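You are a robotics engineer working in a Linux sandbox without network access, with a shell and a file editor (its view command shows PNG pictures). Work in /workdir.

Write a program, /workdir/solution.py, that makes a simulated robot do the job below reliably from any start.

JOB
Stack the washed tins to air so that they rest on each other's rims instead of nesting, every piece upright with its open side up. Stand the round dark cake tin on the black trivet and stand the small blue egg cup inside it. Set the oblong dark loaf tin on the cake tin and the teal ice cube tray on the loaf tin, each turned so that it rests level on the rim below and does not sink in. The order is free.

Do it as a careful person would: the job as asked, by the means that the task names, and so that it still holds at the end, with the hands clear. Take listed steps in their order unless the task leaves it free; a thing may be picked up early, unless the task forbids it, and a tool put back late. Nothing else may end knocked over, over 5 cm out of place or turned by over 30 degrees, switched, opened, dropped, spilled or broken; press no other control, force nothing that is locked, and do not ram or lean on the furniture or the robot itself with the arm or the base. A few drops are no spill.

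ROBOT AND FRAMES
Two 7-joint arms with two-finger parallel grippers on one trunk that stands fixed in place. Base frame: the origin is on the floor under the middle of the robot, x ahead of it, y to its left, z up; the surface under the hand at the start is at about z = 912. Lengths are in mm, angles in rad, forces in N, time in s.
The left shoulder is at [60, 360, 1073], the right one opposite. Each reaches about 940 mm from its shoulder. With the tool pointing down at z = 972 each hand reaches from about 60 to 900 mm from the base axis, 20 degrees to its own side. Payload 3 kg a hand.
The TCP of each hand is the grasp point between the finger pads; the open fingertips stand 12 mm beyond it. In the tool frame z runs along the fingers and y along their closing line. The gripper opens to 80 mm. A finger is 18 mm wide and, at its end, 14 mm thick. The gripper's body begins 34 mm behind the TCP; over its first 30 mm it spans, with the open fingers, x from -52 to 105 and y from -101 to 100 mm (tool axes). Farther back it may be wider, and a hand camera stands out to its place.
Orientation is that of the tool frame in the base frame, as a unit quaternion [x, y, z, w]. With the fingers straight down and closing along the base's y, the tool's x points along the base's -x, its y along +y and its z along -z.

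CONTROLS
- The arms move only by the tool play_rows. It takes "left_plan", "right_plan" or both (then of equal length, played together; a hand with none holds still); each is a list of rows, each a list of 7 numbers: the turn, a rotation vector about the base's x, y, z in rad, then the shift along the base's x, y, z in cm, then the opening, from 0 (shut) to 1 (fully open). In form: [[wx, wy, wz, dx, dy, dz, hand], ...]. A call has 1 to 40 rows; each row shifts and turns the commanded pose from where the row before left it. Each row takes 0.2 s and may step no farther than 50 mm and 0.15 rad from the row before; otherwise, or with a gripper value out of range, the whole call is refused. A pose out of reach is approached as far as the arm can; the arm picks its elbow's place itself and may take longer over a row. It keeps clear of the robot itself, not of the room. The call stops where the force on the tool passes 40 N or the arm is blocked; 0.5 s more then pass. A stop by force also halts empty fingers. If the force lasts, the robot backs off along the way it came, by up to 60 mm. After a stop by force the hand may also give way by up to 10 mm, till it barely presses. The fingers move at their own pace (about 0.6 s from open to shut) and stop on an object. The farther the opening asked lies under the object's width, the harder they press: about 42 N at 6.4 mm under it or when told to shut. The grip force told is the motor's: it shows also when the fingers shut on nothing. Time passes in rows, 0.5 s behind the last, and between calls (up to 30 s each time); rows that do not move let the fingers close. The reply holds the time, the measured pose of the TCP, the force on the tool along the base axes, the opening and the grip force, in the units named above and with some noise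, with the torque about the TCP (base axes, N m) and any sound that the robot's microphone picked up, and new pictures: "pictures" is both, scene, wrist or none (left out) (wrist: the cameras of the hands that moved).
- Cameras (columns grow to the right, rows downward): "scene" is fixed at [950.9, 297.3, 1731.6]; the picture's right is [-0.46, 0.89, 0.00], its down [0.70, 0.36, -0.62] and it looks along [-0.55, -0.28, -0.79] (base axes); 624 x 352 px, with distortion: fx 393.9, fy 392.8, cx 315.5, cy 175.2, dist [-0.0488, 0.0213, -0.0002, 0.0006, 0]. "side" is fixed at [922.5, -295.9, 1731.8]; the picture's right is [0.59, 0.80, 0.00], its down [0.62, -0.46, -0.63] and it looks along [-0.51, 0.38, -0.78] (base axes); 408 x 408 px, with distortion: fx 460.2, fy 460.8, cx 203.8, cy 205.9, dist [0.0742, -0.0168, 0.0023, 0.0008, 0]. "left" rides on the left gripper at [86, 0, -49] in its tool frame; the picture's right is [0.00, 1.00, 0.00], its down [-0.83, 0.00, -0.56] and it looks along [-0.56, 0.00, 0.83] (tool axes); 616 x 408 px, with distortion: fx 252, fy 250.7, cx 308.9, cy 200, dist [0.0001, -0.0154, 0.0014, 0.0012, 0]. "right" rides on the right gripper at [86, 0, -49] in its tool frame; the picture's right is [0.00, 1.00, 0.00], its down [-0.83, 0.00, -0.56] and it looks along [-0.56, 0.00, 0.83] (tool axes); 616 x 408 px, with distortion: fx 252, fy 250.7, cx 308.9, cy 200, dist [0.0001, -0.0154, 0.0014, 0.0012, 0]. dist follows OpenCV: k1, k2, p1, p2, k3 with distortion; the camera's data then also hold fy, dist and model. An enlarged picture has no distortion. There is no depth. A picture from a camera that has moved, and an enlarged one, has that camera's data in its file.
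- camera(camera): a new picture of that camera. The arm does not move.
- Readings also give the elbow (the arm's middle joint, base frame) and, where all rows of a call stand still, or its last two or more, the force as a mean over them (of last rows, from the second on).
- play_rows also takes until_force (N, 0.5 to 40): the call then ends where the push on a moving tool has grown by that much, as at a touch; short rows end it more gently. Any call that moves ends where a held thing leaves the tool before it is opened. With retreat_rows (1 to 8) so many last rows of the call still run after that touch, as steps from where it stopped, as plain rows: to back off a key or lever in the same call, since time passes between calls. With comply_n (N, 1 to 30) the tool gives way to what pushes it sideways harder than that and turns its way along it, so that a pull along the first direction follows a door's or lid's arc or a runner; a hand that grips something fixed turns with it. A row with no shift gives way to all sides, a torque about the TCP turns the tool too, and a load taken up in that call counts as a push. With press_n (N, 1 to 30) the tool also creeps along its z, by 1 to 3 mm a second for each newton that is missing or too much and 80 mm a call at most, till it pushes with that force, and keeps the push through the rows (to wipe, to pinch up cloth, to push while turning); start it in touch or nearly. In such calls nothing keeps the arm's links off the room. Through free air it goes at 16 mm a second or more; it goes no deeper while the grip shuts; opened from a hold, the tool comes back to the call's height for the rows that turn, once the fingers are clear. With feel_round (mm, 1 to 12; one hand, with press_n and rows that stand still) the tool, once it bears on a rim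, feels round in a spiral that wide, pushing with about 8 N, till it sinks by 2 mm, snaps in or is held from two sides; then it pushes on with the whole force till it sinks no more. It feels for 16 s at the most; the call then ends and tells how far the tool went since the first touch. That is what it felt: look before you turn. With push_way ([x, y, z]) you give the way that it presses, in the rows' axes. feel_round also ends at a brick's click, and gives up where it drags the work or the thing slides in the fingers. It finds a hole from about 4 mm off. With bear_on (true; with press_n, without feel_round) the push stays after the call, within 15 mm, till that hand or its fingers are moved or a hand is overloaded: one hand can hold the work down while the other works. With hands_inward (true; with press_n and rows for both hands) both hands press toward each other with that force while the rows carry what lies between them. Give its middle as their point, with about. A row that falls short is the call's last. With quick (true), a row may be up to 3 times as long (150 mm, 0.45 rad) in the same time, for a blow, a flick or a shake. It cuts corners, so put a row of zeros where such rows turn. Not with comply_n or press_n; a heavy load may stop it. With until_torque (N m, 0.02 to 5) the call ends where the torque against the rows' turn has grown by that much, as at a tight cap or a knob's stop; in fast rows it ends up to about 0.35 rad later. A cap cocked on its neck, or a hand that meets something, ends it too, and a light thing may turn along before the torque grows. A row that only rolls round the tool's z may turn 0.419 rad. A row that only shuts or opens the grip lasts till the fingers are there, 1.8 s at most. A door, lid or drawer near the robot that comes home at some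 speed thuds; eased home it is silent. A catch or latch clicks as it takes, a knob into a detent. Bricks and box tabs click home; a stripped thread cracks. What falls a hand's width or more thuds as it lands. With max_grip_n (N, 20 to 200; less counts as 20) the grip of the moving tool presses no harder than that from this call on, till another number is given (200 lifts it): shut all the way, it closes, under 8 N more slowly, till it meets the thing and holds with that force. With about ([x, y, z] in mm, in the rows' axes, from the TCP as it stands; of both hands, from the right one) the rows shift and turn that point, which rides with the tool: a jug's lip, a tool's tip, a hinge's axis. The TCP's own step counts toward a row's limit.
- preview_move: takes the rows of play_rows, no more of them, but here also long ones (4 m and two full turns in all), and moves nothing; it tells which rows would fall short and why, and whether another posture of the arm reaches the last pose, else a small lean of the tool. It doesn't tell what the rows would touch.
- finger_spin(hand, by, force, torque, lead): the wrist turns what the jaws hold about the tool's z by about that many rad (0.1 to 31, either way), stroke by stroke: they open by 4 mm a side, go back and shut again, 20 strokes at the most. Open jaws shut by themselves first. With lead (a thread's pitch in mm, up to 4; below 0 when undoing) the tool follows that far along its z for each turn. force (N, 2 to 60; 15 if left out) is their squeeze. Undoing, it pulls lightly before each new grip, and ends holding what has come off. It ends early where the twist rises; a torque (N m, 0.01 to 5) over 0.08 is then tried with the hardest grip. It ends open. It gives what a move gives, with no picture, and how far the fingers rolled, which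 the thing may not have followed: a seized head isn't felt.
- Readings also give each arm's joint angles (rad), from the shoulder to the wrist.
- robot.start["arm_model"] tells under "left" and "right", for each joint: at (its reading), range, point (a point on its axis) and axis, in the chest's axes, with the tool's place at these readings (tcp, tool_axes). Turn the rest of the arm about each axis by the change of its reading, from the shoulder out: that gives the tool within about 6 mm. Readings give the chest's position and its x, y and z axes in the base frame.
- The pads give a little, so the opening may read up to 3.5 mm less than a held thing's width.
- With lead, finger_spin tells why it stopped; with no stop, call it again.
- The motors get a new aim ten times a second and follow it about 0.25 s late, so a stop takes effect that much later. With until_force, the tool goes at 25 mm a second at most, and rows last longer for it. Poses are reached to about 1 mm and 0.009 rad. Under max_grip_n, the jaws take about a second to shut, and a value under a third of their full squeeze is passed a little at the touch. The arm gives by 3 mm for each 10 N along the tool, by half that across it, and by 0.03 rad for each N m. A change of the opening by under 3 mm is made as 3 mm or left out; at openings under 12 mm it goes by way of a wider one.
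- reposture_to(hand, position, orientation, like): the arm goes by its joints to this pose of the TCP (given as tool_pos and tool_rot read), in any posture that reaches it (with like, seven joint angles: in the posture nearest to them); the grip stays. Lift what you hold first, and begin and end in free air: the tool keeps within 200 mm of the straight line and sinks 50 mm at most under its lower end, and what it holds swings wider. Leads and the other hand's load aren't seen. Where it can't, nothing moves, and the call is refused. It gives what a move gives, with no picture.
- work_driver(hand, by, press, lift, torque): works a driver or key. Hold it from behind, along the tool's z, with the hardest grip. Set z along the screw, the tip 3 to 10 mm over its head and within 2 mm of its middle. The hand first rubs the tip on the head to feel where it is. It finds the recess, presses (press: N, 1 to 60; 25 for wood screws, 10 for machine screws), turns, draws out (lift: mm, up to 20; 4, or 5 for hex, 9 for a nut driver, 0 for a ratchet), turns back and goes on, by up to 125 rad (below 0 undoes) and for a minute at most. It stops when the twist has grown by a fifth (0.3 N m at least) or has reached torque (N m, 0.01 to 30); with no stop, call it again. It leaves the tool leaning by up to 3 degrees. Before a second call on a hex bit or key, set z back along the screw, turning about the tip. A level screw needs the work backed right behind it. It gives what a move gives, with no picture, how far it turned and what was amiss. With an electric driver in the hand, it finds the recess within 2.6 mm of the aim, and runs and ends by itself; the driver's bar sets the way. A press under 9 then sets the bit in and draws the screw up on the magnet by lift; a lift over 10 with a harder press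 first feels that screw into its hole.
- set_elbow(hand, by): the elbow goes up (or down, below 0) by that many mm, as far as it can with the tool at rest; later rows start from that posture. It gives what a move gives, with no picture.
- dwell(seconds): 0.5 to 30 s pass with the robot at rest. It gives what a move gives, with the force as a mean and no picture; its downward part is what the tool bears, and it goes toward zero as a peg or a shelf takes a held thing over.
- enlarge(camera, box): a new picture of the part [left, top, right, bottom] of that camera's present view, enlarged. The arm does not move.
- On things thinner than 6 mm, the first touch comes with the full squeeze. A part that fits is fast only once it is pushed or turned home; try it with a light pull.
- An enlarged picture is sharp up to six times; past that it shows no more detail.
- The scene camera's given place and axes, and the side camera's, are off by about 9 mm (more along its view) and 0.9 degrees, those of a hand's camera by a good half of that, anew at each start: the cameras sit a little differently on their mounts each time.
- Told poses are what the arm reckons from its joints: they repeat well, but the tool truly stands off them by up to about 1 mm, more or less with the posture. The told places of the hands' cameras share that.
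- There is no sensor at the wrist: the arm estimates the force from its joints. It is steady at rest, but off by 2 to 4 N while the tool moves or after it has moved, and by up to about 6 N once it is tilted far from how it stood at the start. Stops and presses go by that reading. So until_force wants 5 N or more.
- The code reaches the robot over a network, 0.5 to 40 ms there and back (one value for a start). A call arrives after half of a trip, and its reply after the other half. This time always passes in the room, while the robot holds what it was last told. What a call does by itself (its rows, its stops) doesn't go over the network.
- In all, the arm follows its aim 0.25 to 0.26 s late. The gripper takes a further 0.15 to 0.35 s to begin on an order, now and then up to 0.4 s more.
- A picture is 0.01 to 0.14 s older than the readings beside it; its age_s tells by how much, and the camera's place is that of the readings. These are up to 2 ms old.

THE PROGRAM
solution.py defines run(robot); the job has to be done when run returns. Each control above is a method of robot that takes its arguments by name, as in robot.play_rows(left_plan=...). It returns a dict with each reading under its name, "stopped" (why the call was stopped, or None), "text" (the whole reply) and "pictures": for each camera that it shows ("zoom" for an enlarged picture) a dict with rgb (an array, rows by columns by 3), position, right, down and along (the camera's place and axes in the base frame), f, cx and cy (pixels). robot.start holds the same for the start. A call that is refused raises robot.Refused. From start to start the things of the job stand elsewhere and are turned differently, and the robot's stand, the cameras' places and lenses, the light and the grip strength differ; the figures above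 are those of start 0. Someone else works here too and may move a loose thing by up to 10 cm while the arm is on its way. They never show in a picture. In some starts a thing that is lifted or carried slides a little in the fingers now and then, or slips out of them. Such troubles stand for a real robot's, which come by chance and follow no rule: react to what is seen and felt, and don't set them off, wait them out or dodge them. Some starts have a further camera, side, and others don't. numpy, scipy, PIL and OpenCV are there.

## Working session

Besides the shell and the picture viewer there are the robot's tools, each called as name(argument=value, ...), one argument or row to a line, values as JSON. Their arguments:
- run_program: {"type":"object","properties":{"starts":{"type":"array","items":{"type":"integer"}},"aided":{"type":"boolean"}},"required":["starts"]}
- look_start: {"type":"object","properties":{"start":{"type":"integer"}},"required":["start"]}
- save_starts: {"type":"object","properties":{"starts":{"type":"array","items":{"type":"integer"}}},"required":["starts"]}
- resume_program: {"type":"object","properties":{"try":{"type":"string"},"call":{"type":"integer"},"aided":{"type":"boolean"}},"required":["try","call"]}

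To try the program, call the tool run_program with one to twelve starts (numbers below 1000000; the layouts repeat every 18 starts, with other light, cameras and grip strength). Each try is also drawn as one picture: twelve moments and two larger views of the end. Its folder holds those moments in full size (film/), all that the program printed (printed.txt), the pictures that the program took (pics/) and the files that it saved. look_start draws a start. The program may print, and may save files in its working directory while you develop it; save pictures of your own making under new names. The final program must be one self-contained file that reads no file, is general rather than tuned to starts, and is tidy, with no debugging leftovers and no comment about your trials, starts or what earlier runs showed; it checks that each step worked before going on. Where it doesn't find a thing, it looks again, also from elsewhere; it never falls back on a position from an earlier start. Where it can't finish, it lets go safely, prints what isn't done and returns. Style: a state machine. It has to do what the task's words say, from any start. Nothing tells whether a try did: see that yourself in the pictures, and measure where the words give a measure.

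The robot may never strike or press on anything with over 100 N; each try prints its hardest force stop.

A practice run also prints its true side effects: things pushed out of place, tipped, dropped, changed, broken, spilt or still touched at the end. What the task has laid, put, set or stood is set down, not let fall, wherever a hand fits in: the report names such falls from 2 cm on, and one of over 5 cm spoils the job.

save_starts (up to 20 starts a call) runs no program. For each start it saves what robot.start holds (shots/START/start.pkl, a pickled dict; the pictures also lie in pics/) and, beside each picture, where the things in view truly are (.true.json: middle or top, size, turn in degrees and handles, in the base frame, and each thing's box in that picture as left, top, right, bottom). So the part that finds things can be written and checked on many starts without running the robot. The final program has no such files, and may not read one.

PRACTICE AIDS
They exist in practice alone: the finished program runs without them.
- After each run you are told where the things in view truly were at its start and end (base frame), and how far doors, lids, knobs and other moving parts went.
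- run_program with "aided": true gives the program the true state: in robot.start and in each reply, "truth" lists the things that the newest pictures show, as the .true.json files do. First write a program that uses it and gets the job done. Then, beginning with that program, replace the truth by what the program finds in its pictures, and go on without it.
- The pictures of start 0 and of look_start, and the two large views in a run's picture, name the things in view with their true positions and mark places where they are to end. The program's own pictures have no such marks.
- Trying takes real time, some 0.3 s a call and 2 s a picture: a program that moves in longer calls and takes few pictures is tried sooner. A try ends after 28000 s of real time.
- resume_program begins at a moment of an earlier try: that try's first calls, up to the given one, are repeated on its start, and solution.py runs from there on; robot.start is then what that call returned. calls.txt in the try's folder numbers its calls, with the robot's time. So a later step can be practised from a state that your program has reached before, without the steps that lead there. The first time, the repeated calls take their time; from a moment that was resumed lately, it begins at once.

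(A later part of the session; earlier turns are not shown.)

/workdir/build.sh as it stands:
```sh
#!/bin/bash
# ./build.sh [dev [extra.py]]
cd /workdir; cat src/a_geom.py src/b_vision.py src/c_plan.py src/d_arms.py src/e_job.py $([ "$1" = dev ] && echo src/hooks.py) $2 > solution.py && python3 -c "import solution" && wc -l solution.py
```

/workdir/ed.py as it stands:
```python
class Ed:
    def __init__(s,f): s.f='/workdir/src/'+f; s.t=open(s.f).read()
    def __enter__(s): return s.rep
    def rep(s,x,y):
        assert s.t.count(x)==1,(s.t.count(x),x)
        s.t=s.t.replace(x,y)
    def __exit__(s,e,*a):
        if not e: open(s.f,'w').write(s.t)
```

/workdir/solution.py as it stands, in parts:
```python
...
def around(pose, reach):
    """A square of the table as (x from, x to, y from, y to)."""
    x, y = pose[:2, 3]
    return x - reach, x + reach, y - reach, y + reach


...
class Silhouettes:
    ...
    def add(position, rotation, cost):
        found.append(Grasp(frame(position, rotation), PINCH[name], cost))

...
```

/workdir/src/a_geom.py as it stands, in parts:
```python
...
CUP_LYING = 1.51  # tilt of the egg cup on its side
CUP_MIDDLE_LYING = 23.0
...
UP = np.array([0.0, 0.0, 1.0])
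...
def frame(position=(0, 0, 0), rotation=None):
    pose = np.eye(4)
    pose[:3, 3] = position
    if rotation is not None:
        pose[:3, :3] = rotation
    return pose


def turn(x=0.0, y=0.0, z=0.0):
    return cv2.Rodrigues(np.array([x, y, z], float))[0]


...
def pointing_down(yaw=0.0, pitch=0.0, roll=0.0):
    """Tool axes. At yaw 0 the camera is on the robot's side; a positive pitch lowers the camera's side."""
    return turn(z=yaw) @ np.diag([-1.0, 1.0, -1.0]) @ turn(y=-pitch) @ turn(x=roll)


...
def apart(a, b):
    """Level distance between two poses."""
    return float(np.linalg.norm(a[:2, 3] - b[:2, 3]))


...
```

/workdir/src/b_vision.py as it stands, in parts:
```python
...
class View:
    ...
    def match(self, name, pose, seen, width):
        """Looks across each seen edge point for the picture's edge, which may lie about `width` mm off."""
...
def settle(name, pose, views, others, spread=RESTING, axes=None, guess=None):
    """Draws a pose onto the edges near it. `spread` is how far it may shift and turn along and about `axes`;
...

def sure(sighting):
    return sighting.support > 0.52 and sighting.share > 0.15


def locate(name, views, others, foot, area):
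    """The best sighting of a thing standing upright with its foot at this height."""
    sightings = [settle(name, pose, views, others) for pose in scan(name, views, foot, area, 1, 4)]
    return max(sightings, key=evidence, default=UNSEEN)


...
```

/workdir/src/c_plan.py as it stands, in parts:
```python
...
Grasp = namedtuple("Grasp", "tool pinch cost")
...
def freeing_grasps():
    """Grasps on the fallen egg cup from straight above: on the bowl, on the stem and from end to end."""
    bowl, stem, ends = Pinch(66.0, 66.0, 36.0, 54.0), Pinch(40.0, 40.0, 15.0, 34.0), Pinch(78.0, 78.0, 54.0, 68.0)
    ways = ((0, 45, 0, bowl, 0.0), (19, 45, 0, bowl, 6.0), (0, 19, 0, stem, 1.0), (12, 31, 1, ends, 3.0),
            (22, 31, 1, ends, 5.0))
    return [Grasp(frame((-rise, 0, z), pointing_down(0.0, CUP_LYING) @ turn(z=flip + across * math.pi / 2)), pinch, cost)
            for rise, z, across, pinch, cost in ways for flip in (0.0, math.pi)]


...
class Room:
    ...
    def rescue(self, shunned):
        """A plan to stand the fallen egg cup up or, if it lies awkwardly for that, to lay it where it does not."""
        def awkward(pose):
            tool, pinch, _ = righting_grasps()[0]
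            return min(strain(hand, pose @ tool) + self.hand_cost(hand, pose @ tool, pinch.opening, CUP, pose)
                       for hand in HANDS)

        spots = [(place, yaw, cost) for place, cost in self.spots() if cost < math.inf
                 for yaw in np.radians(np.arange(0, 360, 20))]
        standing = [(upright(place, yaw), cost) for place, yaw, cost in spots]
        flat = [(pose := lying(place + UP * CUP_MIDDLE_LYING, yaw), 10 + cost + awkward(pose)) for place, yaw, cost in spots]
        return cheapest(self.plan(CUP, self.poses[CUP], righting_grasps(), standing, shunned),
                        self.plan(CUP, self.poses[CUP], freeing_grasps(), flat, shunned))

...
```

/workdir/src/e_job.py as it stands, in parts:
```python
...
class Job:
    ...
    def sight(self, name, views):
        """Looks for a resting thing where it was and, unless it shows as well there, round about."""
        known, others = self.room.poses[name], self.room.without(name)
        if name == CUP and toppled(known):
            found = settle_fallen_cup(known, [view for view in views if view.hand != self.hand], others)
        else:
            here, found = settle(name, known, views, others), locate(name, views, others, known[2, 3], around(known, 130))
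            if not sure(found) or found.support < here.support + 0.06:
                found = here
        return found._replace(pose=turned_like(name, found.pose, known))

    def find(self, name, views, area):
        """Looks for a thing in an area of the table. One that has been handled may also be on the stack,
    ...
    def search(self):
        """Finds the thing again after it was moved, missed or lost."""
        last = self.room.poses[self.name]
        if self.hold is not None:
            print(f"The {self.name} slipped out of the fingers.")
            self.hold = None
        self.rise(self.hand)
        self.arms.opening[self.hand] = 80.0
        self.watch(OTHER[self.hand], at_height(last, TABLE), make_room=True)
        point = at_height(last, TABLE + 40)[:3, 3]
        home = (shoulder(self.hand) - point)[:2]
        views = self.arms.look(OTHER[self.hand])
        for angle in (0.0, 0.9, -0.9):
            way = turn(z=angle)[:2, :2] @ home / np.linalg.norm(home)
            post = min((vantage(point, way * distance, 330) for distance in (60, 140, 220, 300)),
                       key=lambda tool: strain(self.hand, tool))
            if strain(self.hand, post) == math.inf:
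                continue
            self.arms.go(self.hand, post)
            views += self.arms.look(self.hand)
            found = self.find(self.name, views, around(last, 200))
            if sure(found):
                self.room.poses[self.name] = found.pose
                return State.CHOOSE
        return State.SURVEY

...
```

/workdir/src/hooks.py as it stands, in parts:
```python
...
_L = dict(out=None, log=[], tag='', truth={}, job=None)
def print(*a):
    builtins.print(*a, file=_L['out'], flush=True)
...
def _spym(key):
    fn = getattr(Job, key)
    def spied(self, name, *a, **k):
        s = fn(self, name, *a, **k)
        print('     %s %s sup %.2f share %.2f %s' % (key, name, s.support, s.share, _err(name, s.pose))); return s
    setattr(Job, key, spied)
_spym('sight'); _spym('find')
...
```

```bash
cd /workdir && sed -n '/^CARRY egg/,$p' runs/015_start23/out.txt | cut -c1-210 | head -70; python3 digest.py 015 8 0.45 | grep -v "sight trivet" | cut -c1-190
```

```text
== 015_start18
   APPROACH cake tin #3 | sight egg cup sup 0.00 share 0.00 err [1.6, 0.3, -0.0] yaw 0.0 tilt 0.0/0
   APPROACH egg cup #12 | sight loaf tin sup 0.00 share 0.00 err [0.3, 0.2, 0.9] yaw 0.1 tilt 0.1/0
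   SEARCH egg cup #15 | The egg cup slipped out of the fingers.
                      | !! MOVED egg cup [514.0, -315.0, 982.0] -> [543.0, -261.0, 935.0] yaw -93.0 -29.0 tilt 86 (in work: egg cup)
   APPROACH egg cup #17 | sight loaf tin sup 0.00 share 0.00 err [0.3, 0.2, 0.9] yaw 0.1 tilt 0.1/0
   APPROACH egg cup #20 | sight loaf tin sup 0.00 share 0.00 err [0.3, 0.2, 0.9] yaw 0.1 tilt 0.1/0
   GRASP egg cup #21 | sight egg cup sup 0.00 share 0.24 err [0.8, 1.0, 0.0] yaw 0.0 tilt 86.5/86
   PARK egg cup #23 | move {'right': [0.5, -0.5, 11.4]} SHORT stopped in row 9 (right hand) (force)
   SEARCH egg cup #24 | !! MOVED egg cup [543.0, -261.0, 935.0] -> [537.0, -266.0, 943.0] yaw -29.0 -52.0 tilt 0 (in work: egg cup)
   APPROACH egg cup #26 | sight loaf tin sup 0.00 share 0.00 err [0.3, 0.2, 0.9] yaw 0.1 tilt 0.1/0
== 015_start19
   APPROACH egg cup #12 | sight loaf tin sup 0.00 share 0.00 err [0.6, -0.9, 0.2] yaw 0.4 tilt 0.1/0
   SEARCH egg cup #15 | The egg cup slipped out of the fingers.
                      | move {'right': [-2.3, -7.7, -5.0]} SHORT   (row 3: the arm is stretched; short by 9.0 mm and 0.0 rad)
                      | move {'right': [20.1, 7.6, -53.7]} SHORT   (row 5: the arm would meet the other arm; short by 14.0 mm and 0.0 rad
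                      | !! MOVED egg cup [640.0, -205.0, 981.0] -> [652.0, -206.0, 943.0] yaw -161.0 152.0 tilt 0 (in work: egg cup)
   APPROACH egg cup #17 | sight loaf tin sup 0.00 share 0.00 err [0.6, -0.9, 0.2] yaw 0.4 tilt 0.1/0
== 015_start20
   APPROACH cake tin #3 | !! MOVED cake tin [530.0, 0.0, 949.0] -> [522.0, 29.0, 949.0] yaw 0.0 -1.0 tilt 0 (in work: cake tin)
                        | sight egg cup sup 0.00 share 0.00 err [-0.2, -1.2, 0.1] yaw 0.0 tilt 0.0/0
   APPROACH egg cup #15 | sight loaf tin sup 0.00 share 0.00 err [0.2, -0.3, -0.1] yaw -0.1 tilt 0.0/0
   SEARCH egg cup #18 | The egg cup slipped out of the fingers.
                      | !! MOVED egg cup [573.0, -455.0, 981.0] -> [596.0, -405.0, 935.0] yaw -83.0 19.0 tilt 86 (in work: egg cup)
   APPROACH egg cup #20 | sight loaf tin sup 0.00 share 0.00 err [0.2, -0.3, -0.1] yaw -0.1 tilt 0.0/0
                        | sight egg cup sup 0.00 share 0.00 err [-1.1, -0.1, 0.0] yaw 0.0 tilt 86.5/86
   GRASP egg cup #21 | sight egg cup sup 0.00 share 0.00 err [-1.1, -0.1, 0.0] yaw 0.0 tilt 86.5/86
   PARK egg cup #23 | move {'right': [0.4, 0.3, 9.9]} SHORT stopped in row 10 (right hand) (force)
   SEARCH egg cup #24 | !! MOVED egg cup [596.0, -405.0, 935.0] -> [592.0, -400.0, 943.0] yaw 19.0 -19.0 tilt 0 (in work: egg cup)
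   APPROACH egg cup #26 | sight loaf tin sup 0.00 share 0.00 err [0.2, -0.3, -0.1] yaw -0.1 tilt 0.0/0
== 015_start21
   APPROACH cake tin #3 | sight egg cup sup 0.00 share 0.00 err [1.1, 0.1, 0.3] yaw 0.0 tilt 0.0/0
   APPROACH egg cup #12 | !! MOVED egg cup [360.0, -330.0, 943.0] -> [398.0, -390.0, 943.0] yaw -21.0 -24.0 tilt 0 (in work: egg cup)
                        | sight loaf tin sup 0.00 share 0.00 err [-0.8, -1.0, -0.2] yaw 0.0 tilt 0.1/0
   APPROACH egg cup #15 | sight loaf tin sup 0.00 share 0.00 err [-0.8, -1.0, -0.2] yaw 0.0 tilt 0.1/0
   SEARCH egg cup #18 | The egg cup slipped out of the fingers.
                      | !! MOVED egg cup [398.0, -390.0, 981.0] -> [443.0, -291.0, 935.0] yaw -24.0 7.0 tilt 86 (in work: egg cup)
   APPROACH egg cup #20 | sight loaf tin sup 0.00 share 0.00 err [-0.8, -1.0, -0.2] yaw 0.0 tilt 0.1/0
   GRASP egg cup #21 | sight egg cup sup 0.00 share 0.01 err [-1.4, 1.1, 0.0] yaw 0.0 tilt 86.5/86
   PARK egg cup #23 | move {'right': [25.7, -259.4, 0.6]} SHORT stopped in row 5 (right hand): the held thing left the tool (force)
   SEARCH egg cup #24 | The egg cup slipped out of the fingers.
                      | !! MOVED egg cup [443.0, -291.0, 935.0] -> [358.0, -226.0, 935.0] yaw 7.0 132.0 tilt 86 (in work: egg cup)
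                      | find egg cup sup 0.50 share 0.74 err [40.4, -1.0, 8.0] yaw 0.0 tilt 0.0/86
   PARK egg cup #29 | move {'left': [0.0, -0.8, 10.4]} SHORT stopped in row 10 (left hand) (force)
   SEARCH egg cup #30 | !! MOVED egg cup [358.0, -226.0, 935.0] -> [422.0, 3.0, 943.0] yaw 132.0 155.0 tilt 0 (in work: egg cup)
== 015_start22
   APPROACH cake tin #3 | sight egg cup sup 0.00 share 0.00 err [0.5, 0.2, 0.8] yaw 0.0 tilt 0.0/0
   APPROACH egg cup #12 | sight loaf tin sup 0.00 share 0.00 err [-0.1, -0.2, 0.4] yaw -0.3 tilt 0.0/0
   SEARCH egg cup #15 | The egg cup slipped out of the fingers.
                      | !! MOVED egg cup [532.0, -248.0, 981.0] -> [528.0, -259.0, 943.0] yaw 3.0 -11.0 tilt 0 (in work: egg cup)
   APPROACH egg cup #17 | sight loaf tin sup 0.00 share 0.00 err [-0.1, -0.2, 0.4] yaw -0.3 tilt 0.0/0
== 015_start23
   APPROACH cake tin #3 | sight egg cup sup 0.00 share 0.00 err [-1.5, -1.3, 0.4] yaw 0.0 tilt 0.0/0
   APPROACH egg cup #12 | !! MOVED egg cup [780.0, -466.0, 943.0] -> [868.0, -419.0, 943.0] yaw 20.0 25.0 tilt 0 (in work: egg cup)
                        | sight loaf tin sup 0.00 share 0.00 err [-0.1, -0.0, 0.3] yaw -0.1 tilt 0.2/0
   APPROACH egg cup #15 | sight loaf tin sup 0.00 share 0.00 err [-0.1, -0.0, 0.3] yaw -0.1 tilt 0.2/0
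   LIFT egg cup #17 | move {'right': [4.7, -3.8, 65.3]} SHORT   (row 13: the arm is stretched; short by 1.0 mm and 0.087 rad)
                    | move {'right': [0.0, 0.0, 0.2]} ok  ['heard: thud']
   SEARCH egg cup #18 | The egg cup slipped out of the fingers.
                      | move {'right': [-0.3, -22.9, -24.5]} SHORT   (row 2: the arm is stretched; short by 17.0 mm and 0.0 rad)
                      | !! MOVED egg cup [867.0, -421.0, 981.0] -> [862.0, -495.0, 935.0] yaw 26.0 3.0 tilt 86 (in work: egg cup)
                      | move {'right': [107.2, 3.0, -75.9]} SHORT   (row 5: the arm is stretched; short by 7.0 mm and 0.087 rad)
                      | find egg cup sup 0.55 share 1.20 err [94.9, 132.1, 8.1] yaw 0.0 tilt 0.0/86
   APPROACH egg cup #20 | sight loaf tin sup 0.00 share 0.00 err [-0.1, -0.0, 0.3] yaw -0.1 tilt 0.2/0
                        | sight egg cup sup 0.29 share 1.00 err [94.2, 130.2, 8.1] yaw 0.0 tilt 0.0/86
   SEARCH egg cup #21 | move {'right': [113.7, -1.1, -73.2]} SHORT   (row 8: the arm is stretched; short by 5.0 mm and 0.105 rad)
   SURVEY egg cup #22
   CHOOSE egg cup #23 | Found no way to move the egg cup.
   GIVE_UP egg cup #24
                       | egg cup: NOT in place
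== 015_start24
   APPROACH cake tin #3 | sight egg cup sup 0.00 share 0.00 err [1.8, 0.5, 0.1] yaw 0.0 tilt 0.0/0
   APPROACH egg cup #12 | sight loaf tin sup 0.00 share 0.00 err [-1.2, 0.3, 0.0] yaw 0.3 tilt 0.1/0
   LIFT egg cup #14 | w 48.0 slide [-3.6, -1.7, 19.0] [0.1, 1.0, -0.2]
   PUT_BACK egg cup #15
   PARK egg cup #16 | move {'right': [0.6, 0.5, 13.2]} SHORT stopped in row 9 (right hand) (force)
   SEARCH egg cup #17 | !! MOVED egg cup [468.0, -327.0, 959.0] -> [467.0, -327.0, 943.0] yaw -65.0 -64.0 tilt 0 (in work: egg cup)
   APPROACH egg cup #19 | sight loaf tin sup 0.00 share 0.00 err [-1.2, 0.3, 0.0] yaw 0.3 tilt 0.1/0
   SEARCH egg cup #22 | The egg cup slipped out of the fingers.
                      | !! MOVED egg cup [469.0, -327.0, 981.0] -> [493.0, -320.0, 935.0] yaw -63.0 -44.0 tilt 86 (in work: egg cup)
   APPROACH egg cup #24 | sight loaf tin sup 0.00 share 0.00 err [-1.2, 0.3, 0.0] yaw 0.3 tilt 0.1/0
                        | sight egg cup sup 0.00 share 0.00 err [0.5, 1.0, 0.0] yaw 0.0 tilt 86.5/86
   GRASP egg cup #25 | sight egg cup sup 0.00 share 0.00 err [0.5, 1.0, 0.0] yaw 0.0 tilt 86.5/86
   PARK egg cup #27 | move {'right': [0.4, -0.1, 10.9]} SHORT stopped in row 9 (right hand) (force)
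   SEARCH egg cup #28 | !! MOVED egg cup [493.0, -320.0, 935.0] -> [535.0, -226.0, 943.0] yaw -44.0 -107.0 tilt 0 (in work: egg cup)
   APPROACH egg cup #30 | sight loaf tin sup 0.49 share 0.29 err [-2.5, -15.0, -0.0] yaw -5.1 tilt 0.1/0
== 015_start25
   APPROACH cake tin #3 | !! MOVED cake tin [480.0, 100.0, 949.0] -> [490.0, 144.0, 949.0] yaw 0.0 0.0 tilt 0 (in work: cake tin)
                        | sight egg cup sup 0.00 share 0.00 err [-0.5, -0.1, 0.1] yaw 0.0 tilt 0.0/0
   APPROACH cake tin #6 | sight egg cup sup 0.00 share 0.00 err [-0.5, -0.1, 0.1] yaw 0.0 tilt 0.0/0
   APPROACH egg cup #15 | sight loaf tin sup 0.00 share 0.00 err [0.1, -0.4, 0.4] yaw 0.0 tilt 0.1/0
   LIFT egg cup #17 | w 47.9 slide [2.5, 0.3, 12.3] [-0.2, 0.8, -0.1]
   SEARCH egg cup #18 | The egg cup slipped out of the fingers.
                      | !! MOVED egg cup [576.0, -254.0, 965.0] -> [607.0, -229.0, 935.0] yaw 104.0 156.0 tilt 86 (in work: egg cup)
   APPROACH egg cup #20 | sight loaf tin sup 0.00 share 0.00 err [0.1, -0.4, 0.4] yaw 0.0 tilt 0.1/0
   SEARCH egg cup #22 | !! MOVED egg cup [607.0, -229.0, 935.0] -> [625.0, -189.0, 935.0] yaw 156.0 155.0 tilt 86 (in work: egg cup)
   APPROACH egg cup #24 | sight loaf tin sup 0.00 share 0.00 err [0.1, -0.4, 0.4] yaw 0.0 tilt 0.1/0
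   GRASP egg cup #25 | sight egg cup sup 0.89 share 0.14 err [-3.1, 5.0, 0.0] yaw 0.0 tilt 86.5/86
   PARK egg cup #27 | move {'right': [0.2, 0.3, 12.8]} SHORT stopped in row 22 (right hand) (force)
   SEARCH egg cup #28 | !! MOVED egg cup [625.0, -189.0, 935.0] -> [577.0, -253.0, 935.0] yaw 155.0 51.0 tilt 86 (in work: egg cup)
                      | find egg cup sup 0.86 share 2.00 err [-1.7, -0.7, 7.0] yaw 0.0 tilt 87.9/86
   APPROACH egg cup #30 | sight loaf tin sup 0.00 share 0.00 err [0.1, -0.4, 0.4] yaw 0.0 tilt 0.1/0
   PARK egg cup #33 | move {'right': [0.4, -0.8, 9.8]} SHORT stopped in row 10 (right hand) (force)
   SEARCH egg cup #34 | !! MOVED egg cup [577.0, -253.0, 935.0] -> [580.0, -261.0, 943.0] yaw 51.0 37.0 tilt 0 (in work: egg cup)
   APPROACH egg cup #36 | sight loaf tin sup 0.00 share 0.00 err [0.1, -0.4, 0.4] yaw 0.0 tilt 0.1/0
   ALIGN egg cup #40 | w 47.5 slide [3.3, 0.9, 9.6] [-0.2, -0.7, 0.2]
== 015_start26
   APPROACH cake tin #3 | sight egg cup sup 0.00 share 0.00 err [-0.5, -0.3, 0.1] yaw 0.0 tilt 0.0/0
   APPROACH egg cup #12 | sight loaf tin sup 0.00 share 0.00 err [0.3, -0.3, -0.2] yaw -0.0 tilt 0.1/0
   SEARCH egg cup #15 | The egg cup slipped out of the fingers.
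                      | !! MOVED egg cup [649.0, -415.0, 981.0] -> [657.0, -353.0, 935.0] yaw -70.0 1.0 tilt 86 (in work: egg cup)
   APPROACH egg cup #17 | sight loaf tin sup 0.00 share 0.00 err [0.3, -0.3, -0.2] yaw -0.0 tilt 0.1/0
   GRASP egg cup #18 | sight egg cup sup 0.00 share 0.00 err [-0.4, 0.5, 0.0] yaw 0.0 tilt 86.5/86
   PARK egg cup #20 | move {'right': [0.6, 0.1, 10.2]} SHORT stopped in row 10 (right hand) (force)
   SEARCH egg cup #21 | !! MOVED egg cup [657.0, -353.0, 935.0] -> [649.0, -415.0, 943.0] yaw 1.0 49.0 tilt 0 (in work: egg cup)
   APPROACH egg cup #23 | sight loaf tin sup 0.00 share 0.00 err [0.3, -0.3, -0.2] yaw -0.0 tilt 0.1/0
== 015_start27
   APPROACH cake tin #3 | sight egg cup sup 0.22 share 0.04 err [2.4, -1.2, 0.2] yaw 0.0 tilt 0.0/0
   APPROACH egg cup #12 | sight loaf tin sup 0.00 share 0.00 err [-0.6, 0.2, 1.0] yaw -0.1 tilt 0.1/0
   SEARCH egg cup #15 | The egg cup slipped out of the fingers.
                      | !! MOVED egg cup [555.0, -296.0, 981.0] -> [538.0, -348.0, 935.0] yaw -123.0 -89.0 tilt 86 (in work: egg cup)
   APPROACH egg cup #17 | sight loaf tin sup 0.00 share 0.00 err [-0.6, 0.2, 1.0] yaw -0.1 tilt 0.1/0
   PARK egg cup #20 | move {'right': [0.3, 0.0, 5.9]} SHORT stopped in row 10 (right hand) (force)
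   SEARCH egg cup #21 | !! MOVED egg cup [538.0, -348.0, 935.0] -> [526.0, -49.0, 943.0] yaw -89.0 -54.0 tilt 0 (in work: egg cup)
   APPROACH egg cup #23 | !! MOVED egg cup [526.0, -49.0, 943.0] -> [491.0, 15.0, 943.0] yaw -54.0 -54.0 tilt 0 (in work: egg cup)
== 015_start28
   APPROACH cake tin #3 | sight egg cup sup 0.00 share 0.00 err [-0.6, -0.1, 1.1] yaw 0.0 tilt 0.0/0
   APPROACH egg cup #12 | sight loaf tin sup 0.00 share 0.00 err [-0.0, -0.5, 0.3] yaw 0.5 tilt 0.1/0
   SEARCH egg cup #15 | The egg cup slipped out of the fingers.
                      | !! MOVED egg cup [558.0, -387.0, 981.0] -> [593.0, -365.0, 935.0] yaw -159.0 146.0 tilt 86 (in work: egg cup)
   APPROACH egg cup #17 | sight loaf tin sup 0.00 share 0.00 err [-0.0, -0.5, 0.3] yaw 0.5 tilt 0.1/0
   GRASP egg cup #18 | sight egg cup sup 0.19 share 0.01 err [-3.7, 5.0, 0.0] yaw 0.0 tilt 86.5/86
   PARK egg cup #20 | move {'right': [0.4, 0.8, 10.2]} SHORT stopped in row 23 (right hand) (force)
   SEARCH egg cup #21 | !! MOVED egg cup [593.0, -365.0, 935.0] -> [535.0, 46.0, 935.0] yaw 146.0 -129.0 tilt 86 (in work: egg cup)
   PARK egg cup #26 | move {'left': [0.5, 0.9, 10.8]} SHORT stopped in row 10 (left hand) (force)
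   SEARCH egg cup #27 | !! MOVED egg cup [535.0, 46.0, 935.0] -> [532.0, 101.0, 943.0] yaw -129.0 -173.0 tilt 0 (in work: egg cup)
== 015_start29
   APPROACH cake tin #3 | sight egg cup sup 0.00 share 0.00 err [-1.0, 0.0, 1.1] yaw 0.0 tilt 0.0/0
   APPROACH egg cup #12 | sight loaf tin sup 0.00 share 0.00 err [0.1, -1.7, -0.8] yaw -0.0 tilt 0.0/0
   SEARCH egg cup #15 | The egg cup slipped out of the fingers.
                      | !! MOVED egg cup [638.0, -385.0, 980.0] -> [682.0, -345.0, 935.0] yaw 123.0 153.0 tilt 86 (in work: egg cup)
                      | !! MOVED saucepan lid [903.0, -66.0, 1027.0] -> [909.0, -59.0, 1027.0] yaw -130.0 -130.0 tilt 0 (in work: egg cup)
                      | !! MOVED saucepan [850.0, -130.0, 961.0] -> [855.0, -123.0, 961.0] yaw -130.0 -130.0 tilt 0 (in work: egg cup)
   APPROACH egg cup #17 | sight loaf tin sup 0.00 share 0.00 err [0.1, -1.7, -0.8] yaw -0.0 tilt 0.0/0
   GRASP egg cup #18 | sight egg cup sup 0.22 share 0.02 err [2.9, -3.7, 0.0] yaw 0.0 tilt 86.5/86
   PARK egg cup #20 | move {'right': [0.4, 0.2, 10.1]} SHORT stopped in row 23 (right hand) (force)
   SEARCH egg cup #21 | !! MOVED egg cup [682.0, -345.0, 935.0] -> [481.0, 98.0, 935.0] yaw 153.0 -146.0 tilt 86 (in work: egg cup)
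   LIFT egg cup #25 | move {'left': [0.1, 0.0, 0.5]} ok stopped in row 3 (left hand): the held thing left the tool (force)
   SEARCH egg cup #26 | The egg cup slipped out of the fingers.
                      | !! MOVED egg cup [481.0, 98.0, 935.0] -> [462.0, 125.0, 935.0] yaw -146.0 -151.0 tilt 86 (in work: egg cup)
   PARK egg cup #31 | move {'left': [0.0, 0.2, 10.1]} SHORT stopped in row 23 (left hand) (force)
   SEARCH egg cup #32 | !! MOVED egg cup [462.0, 125.0, 935.0] -> [480.0, 99.0, 935.0] yaw -151.0 -147.0 tilt 86 (in work: egg cup)
                      | find egg cup sup 0.46 share 0.74 err [32.8, 9.2, 8.0] yaw 0.0 tilt 0.0/86
   PARK egg cup #37 | move {'left': [0.1, -0.7, 9.1]} SHORT stopped in row 10 (left hand) (force)
   SEARCH egg cup #38 | !! MOVED egg cup [480.0, 99.0, 935.0] -> [480.0, 97.0, 943.0] yaw -147.0 -174.0 tilt 0 (in work: egg cup)
   APPROACH egg cup #40 | !! MOVED egg cup [480.0, 97.0, 943.0] -> [529.0, 174.0, 943.0] yaw -174.0 -175.0 tilt 0 (in work: egg cup)
                        | sight loaf tin sup 0.43 share 0.22 err [0.8, 1.1, -0.8] yaw -1.1 tilt 0.0/0
```

View /workdir/runs/015_start23/film.png

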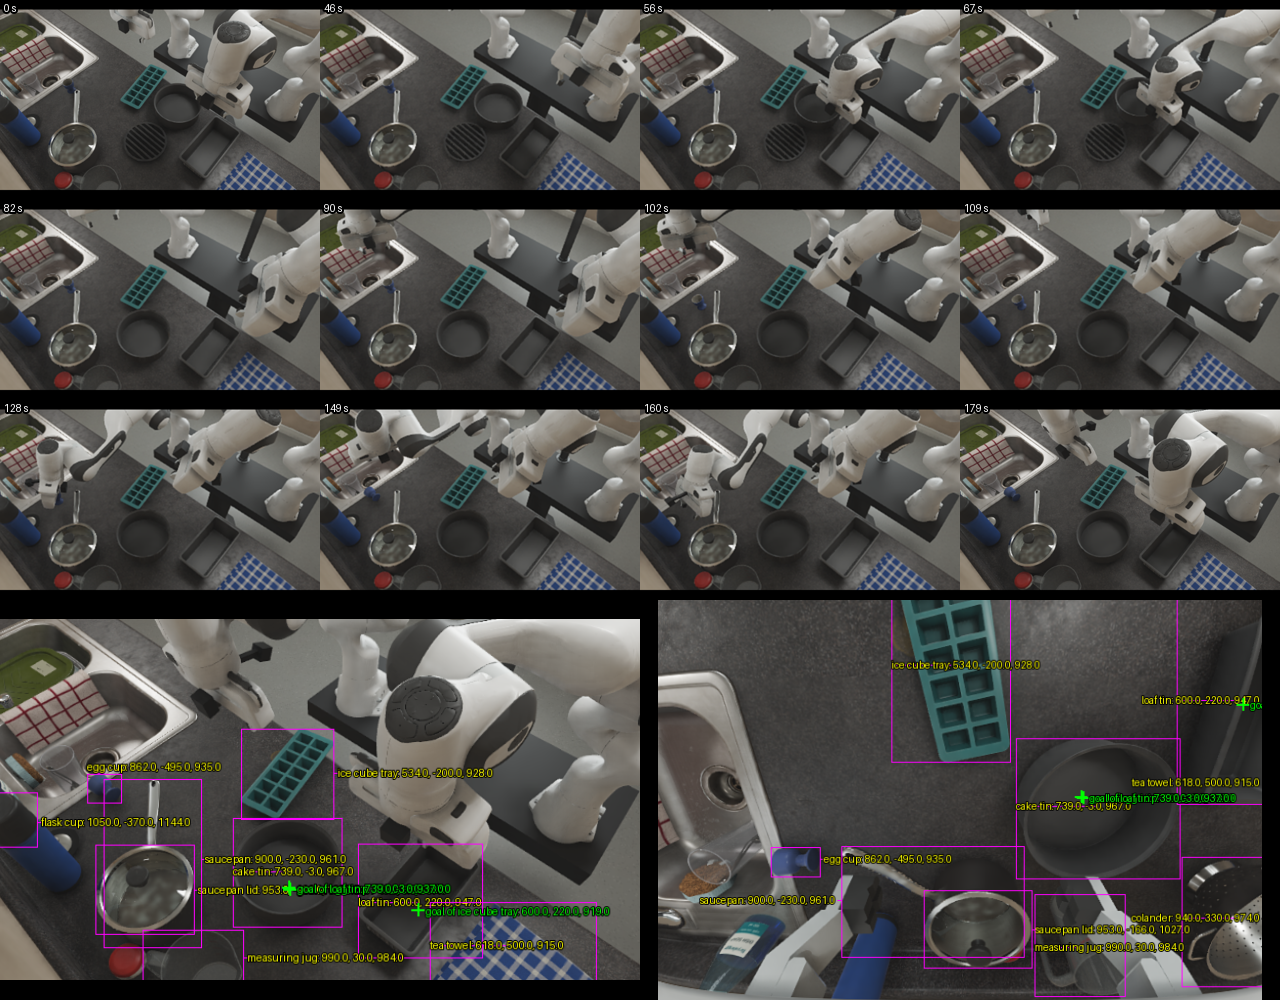

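```bash
cd /workdir && python3 - <<'EOF'
import glob,re,numpy as np
rows=[]
for f in glob.glob('runs/0[01][0-9]_*/out.txt'):
    if int(f[5:8])<8: continue
    for l in open(f):
        m=re.match(r'\s+find (.*) sup ([\d.]+) share ([\d.]+) err \[(.*)\] yaw (\S+) tilt ([\d.]+)/(\d+)',l)
        if m:
            e=np.linalg.norm(eval(m[4])); rows.append((m[1],float(m[6])>35,e>12 or abs(float(m[6])-float(m[7]))>20,float(m[2]),float(m[3]),f[5:16]))
for n in ('trivet','cake tin','egg cup','loaf tin','ice cube tray'):
  for lying in (False,True):
    for bad in (False,True):
        r=sorted((x[3],x[4]) for x in rows if x[:3]==(n,lying,bad))
        if r: print(n,'lying' if lying else 'up','BAD' if bad else 'good',len(r), r[-8:] if bad else r[:8])
EOF
```

```text
cake tin up good 14 [(0.68, 1.96), (0.68, 1.99), (0.7, 1.95), (0.7, 1.97), (0.7, 1.99), (0.7, 1.99), (0.7, 1.99), (0.72, 1.99)]
egg cup up good 82 [(0.68, 4.6), (0.71, 4.5), (0.71, 4.86), (0.72, 0.88), (0.72, 1.95), (0.72, 4.32), (0.72, 4.54), (0.73, 0.96)]
egg cup up BAD 6 [(0.39, 2.15), (0.41, 0.74), (0.42, 1.75), (0.46, 0.74), (0.5, 0.74), (0.55, 1.2)]
egg cup lying good 38 [(0.68, 2.0), (0.72, 2.0), (0.72, 2.0), (0.73, 2.0), (0.73, 2.0), (0.73, 2.0), (0.73, 2.0), (0.73, 2.0)]
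egg cup lying BAD 2 [(0.54, 1.25), (0.58, 1.0)]
loaf tin up good 11 [(0.75, 1.97), (0.75, 2.0), (0.76, 1.25), (0.78, 1.0), (0.78, 1.39), (0.78, 2.0), (0.8, 1.0), (0.8, 1.89)]
ice cube tray up good 14 [(0.8, 1.92), (0.81, 1.0), (0.82, 2.0), (0.84, 1.82), (0.84, 2.0), (0.84, 2.0), (0.85, 1.0), (0.85, 1.0)]
```

```bash
cd /workdir && python3 - <<'EOF'
from ed import Ed
with Ed('b_vision.py') as rep:
    rep('''def sure(sighting):
    return sighting.support > 0.52 and sighting.share > 0.15
''', '''def sure(sighting, support=0.52):
    return sighting.support > support and sighting.share > 0.15
''')
with Ed('e_job.py') as rep:
    rep('''            found = self.find(self.name, views, around(last, 200))
            if sure(found):
''', '''            found = self.find(self.name, views, around(last, 200))
            if sure(found, 0.6):
''')
EOF
./build.sh; awk 'length>120{print FILENAME": "FNR": "length}' src/[a-e]_*.py; python3 -m pyflakes solution.py 2>&1 | head; python3 - <<'EOF'
import ast,re
s=open('/workdir/solution.py').read(); t=ast.parse(s)
names=set()
for n in ast.walk(t):
    if isinstance(n,(ast.FunctionDef,ast.ClassDef)): names.add(n.name)
for n in t.body:
    if isinstance(n,ast.Assign):
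        for x in ast.walk(n.targets[0]):
            if isinstance(x,ast.Name): names.add(x.id)
for n in sorted(names):
    if len(re.findall(r'\b'+n+r'\b',s))<2: print('unused',n)
EOF
grep -n "#" solution.py | grep -v "# ---"
```

```text
1450 solution.py
src/c_plan.py: 56: 121
src/c_plan.py: 226: 125
src/e_job.py: 97: 122
python3.13: No module named pyflakes
unused align
unused approach
unused carry
unused choose
unused give_up
unused inspect
unused park
unused put_back
unused search
unused set_down
unused survey
22:CUP_PROFILE = ((0, 21.0), (3, 21.0), (7, 15.5), (12, 11.5), (25, 11.0), (28, 16.0), (35, 21.5), (62, 24.5))  # z, radius
23:CUP_LYING = 1.51  # tilt of the egg cup on its side
761:Pinch = namedtuple("Pinch", "opening release least most")  # finger gaps: before, after, and while it holds
1081:LEAST_DEPTH = 12.0  # a thing that has slid till the fingertips are nearer to its rim is taken anew
1082:# Places from which the left hand looks over the table (x, y, z, yaw, pitch); the right hand mirrors them.
1101:        self.name = None      # the thing in work
1103:        self.origin = None    # where it was taken from
1104:        self.spot = None      # where on the table it is to be set down, if it does not go onto the stack
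1105:        self.taken = None     # its pose in the tool frame as the fingers shut
1106:        self.hold = None      # that pose as last measured, while it is held
1358:            self.placed.discard(LOAF)  # if it was laid already, it has been upset and is laid again
```

```bash
cd /workdir && python3 - <<'EOF'
from ed import Ed
with Ed('c_plan.py') as rep:
    rep('''    return [Grasp(frame((-rise, 0, z), pointing_down(0.0, CUP_LYING) @ turn(z=flip + across * math.pi / 2)), pinch, cost)
            for rise, z, across, pinch, cost in ways for flip in (0.0, math.pi)]
''', '''    above = pointing_down(0.0, CUP_LYING)
    return [Grasp(frame((-rise, 0, z), above @ turn(z=flip + across * math.pi / 2)), pinch, cost)
            for rise, z, across, pinch, cost in ways for flip in (0.0, math.pi)]
''')
    rep('''        flat = [(pose := lying(place + UP * CUP_MIDDLE_LYING, yaw), 10 + cost + awkward(pose)) for place, yaw, cost in spots]
''', '''        flat = [(pose := lying(place + UP * CUP_MIDDLE_LYING, yaw), 10 + cost + awkward(pose))
                for place, yaw, cost in spots]
''')
with Ed('e_job.py') as rep:
    rep('''            here, found = settle(name, known, views, others), locate(name, views, others, known[2, 3], around(known, 130))
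''', '''            here = settle(name, known, views, others)
            found = locate(name, views, others, known[2, 3], around(known, 130))
''')
EOF
sed -i "s/def spied(self, name, \*a, \*\*k):/def spied(self, name, *a, **k):/" src/hooks.py
python3 - <<'EOF'
import re
s=open('/workdir/src/hooks.py').read()
s=s.replace("""        s = fn(self, name, *a, **k)
        print(""","""        s = fn(self, name, *a, **k)
        if _L['tag'] == 'approach' and name != self.name and apart(s.pose, self.room.poses[name]) < 15: return s
        print(""")
open('/workdir/src/hooks.py','w').write(s)
EOF
./build.sh dev; awk 'length>120{print FILENAME": "FNR": "length}' src/[a-e]_*.py
```

```text
1532 solution.py
```

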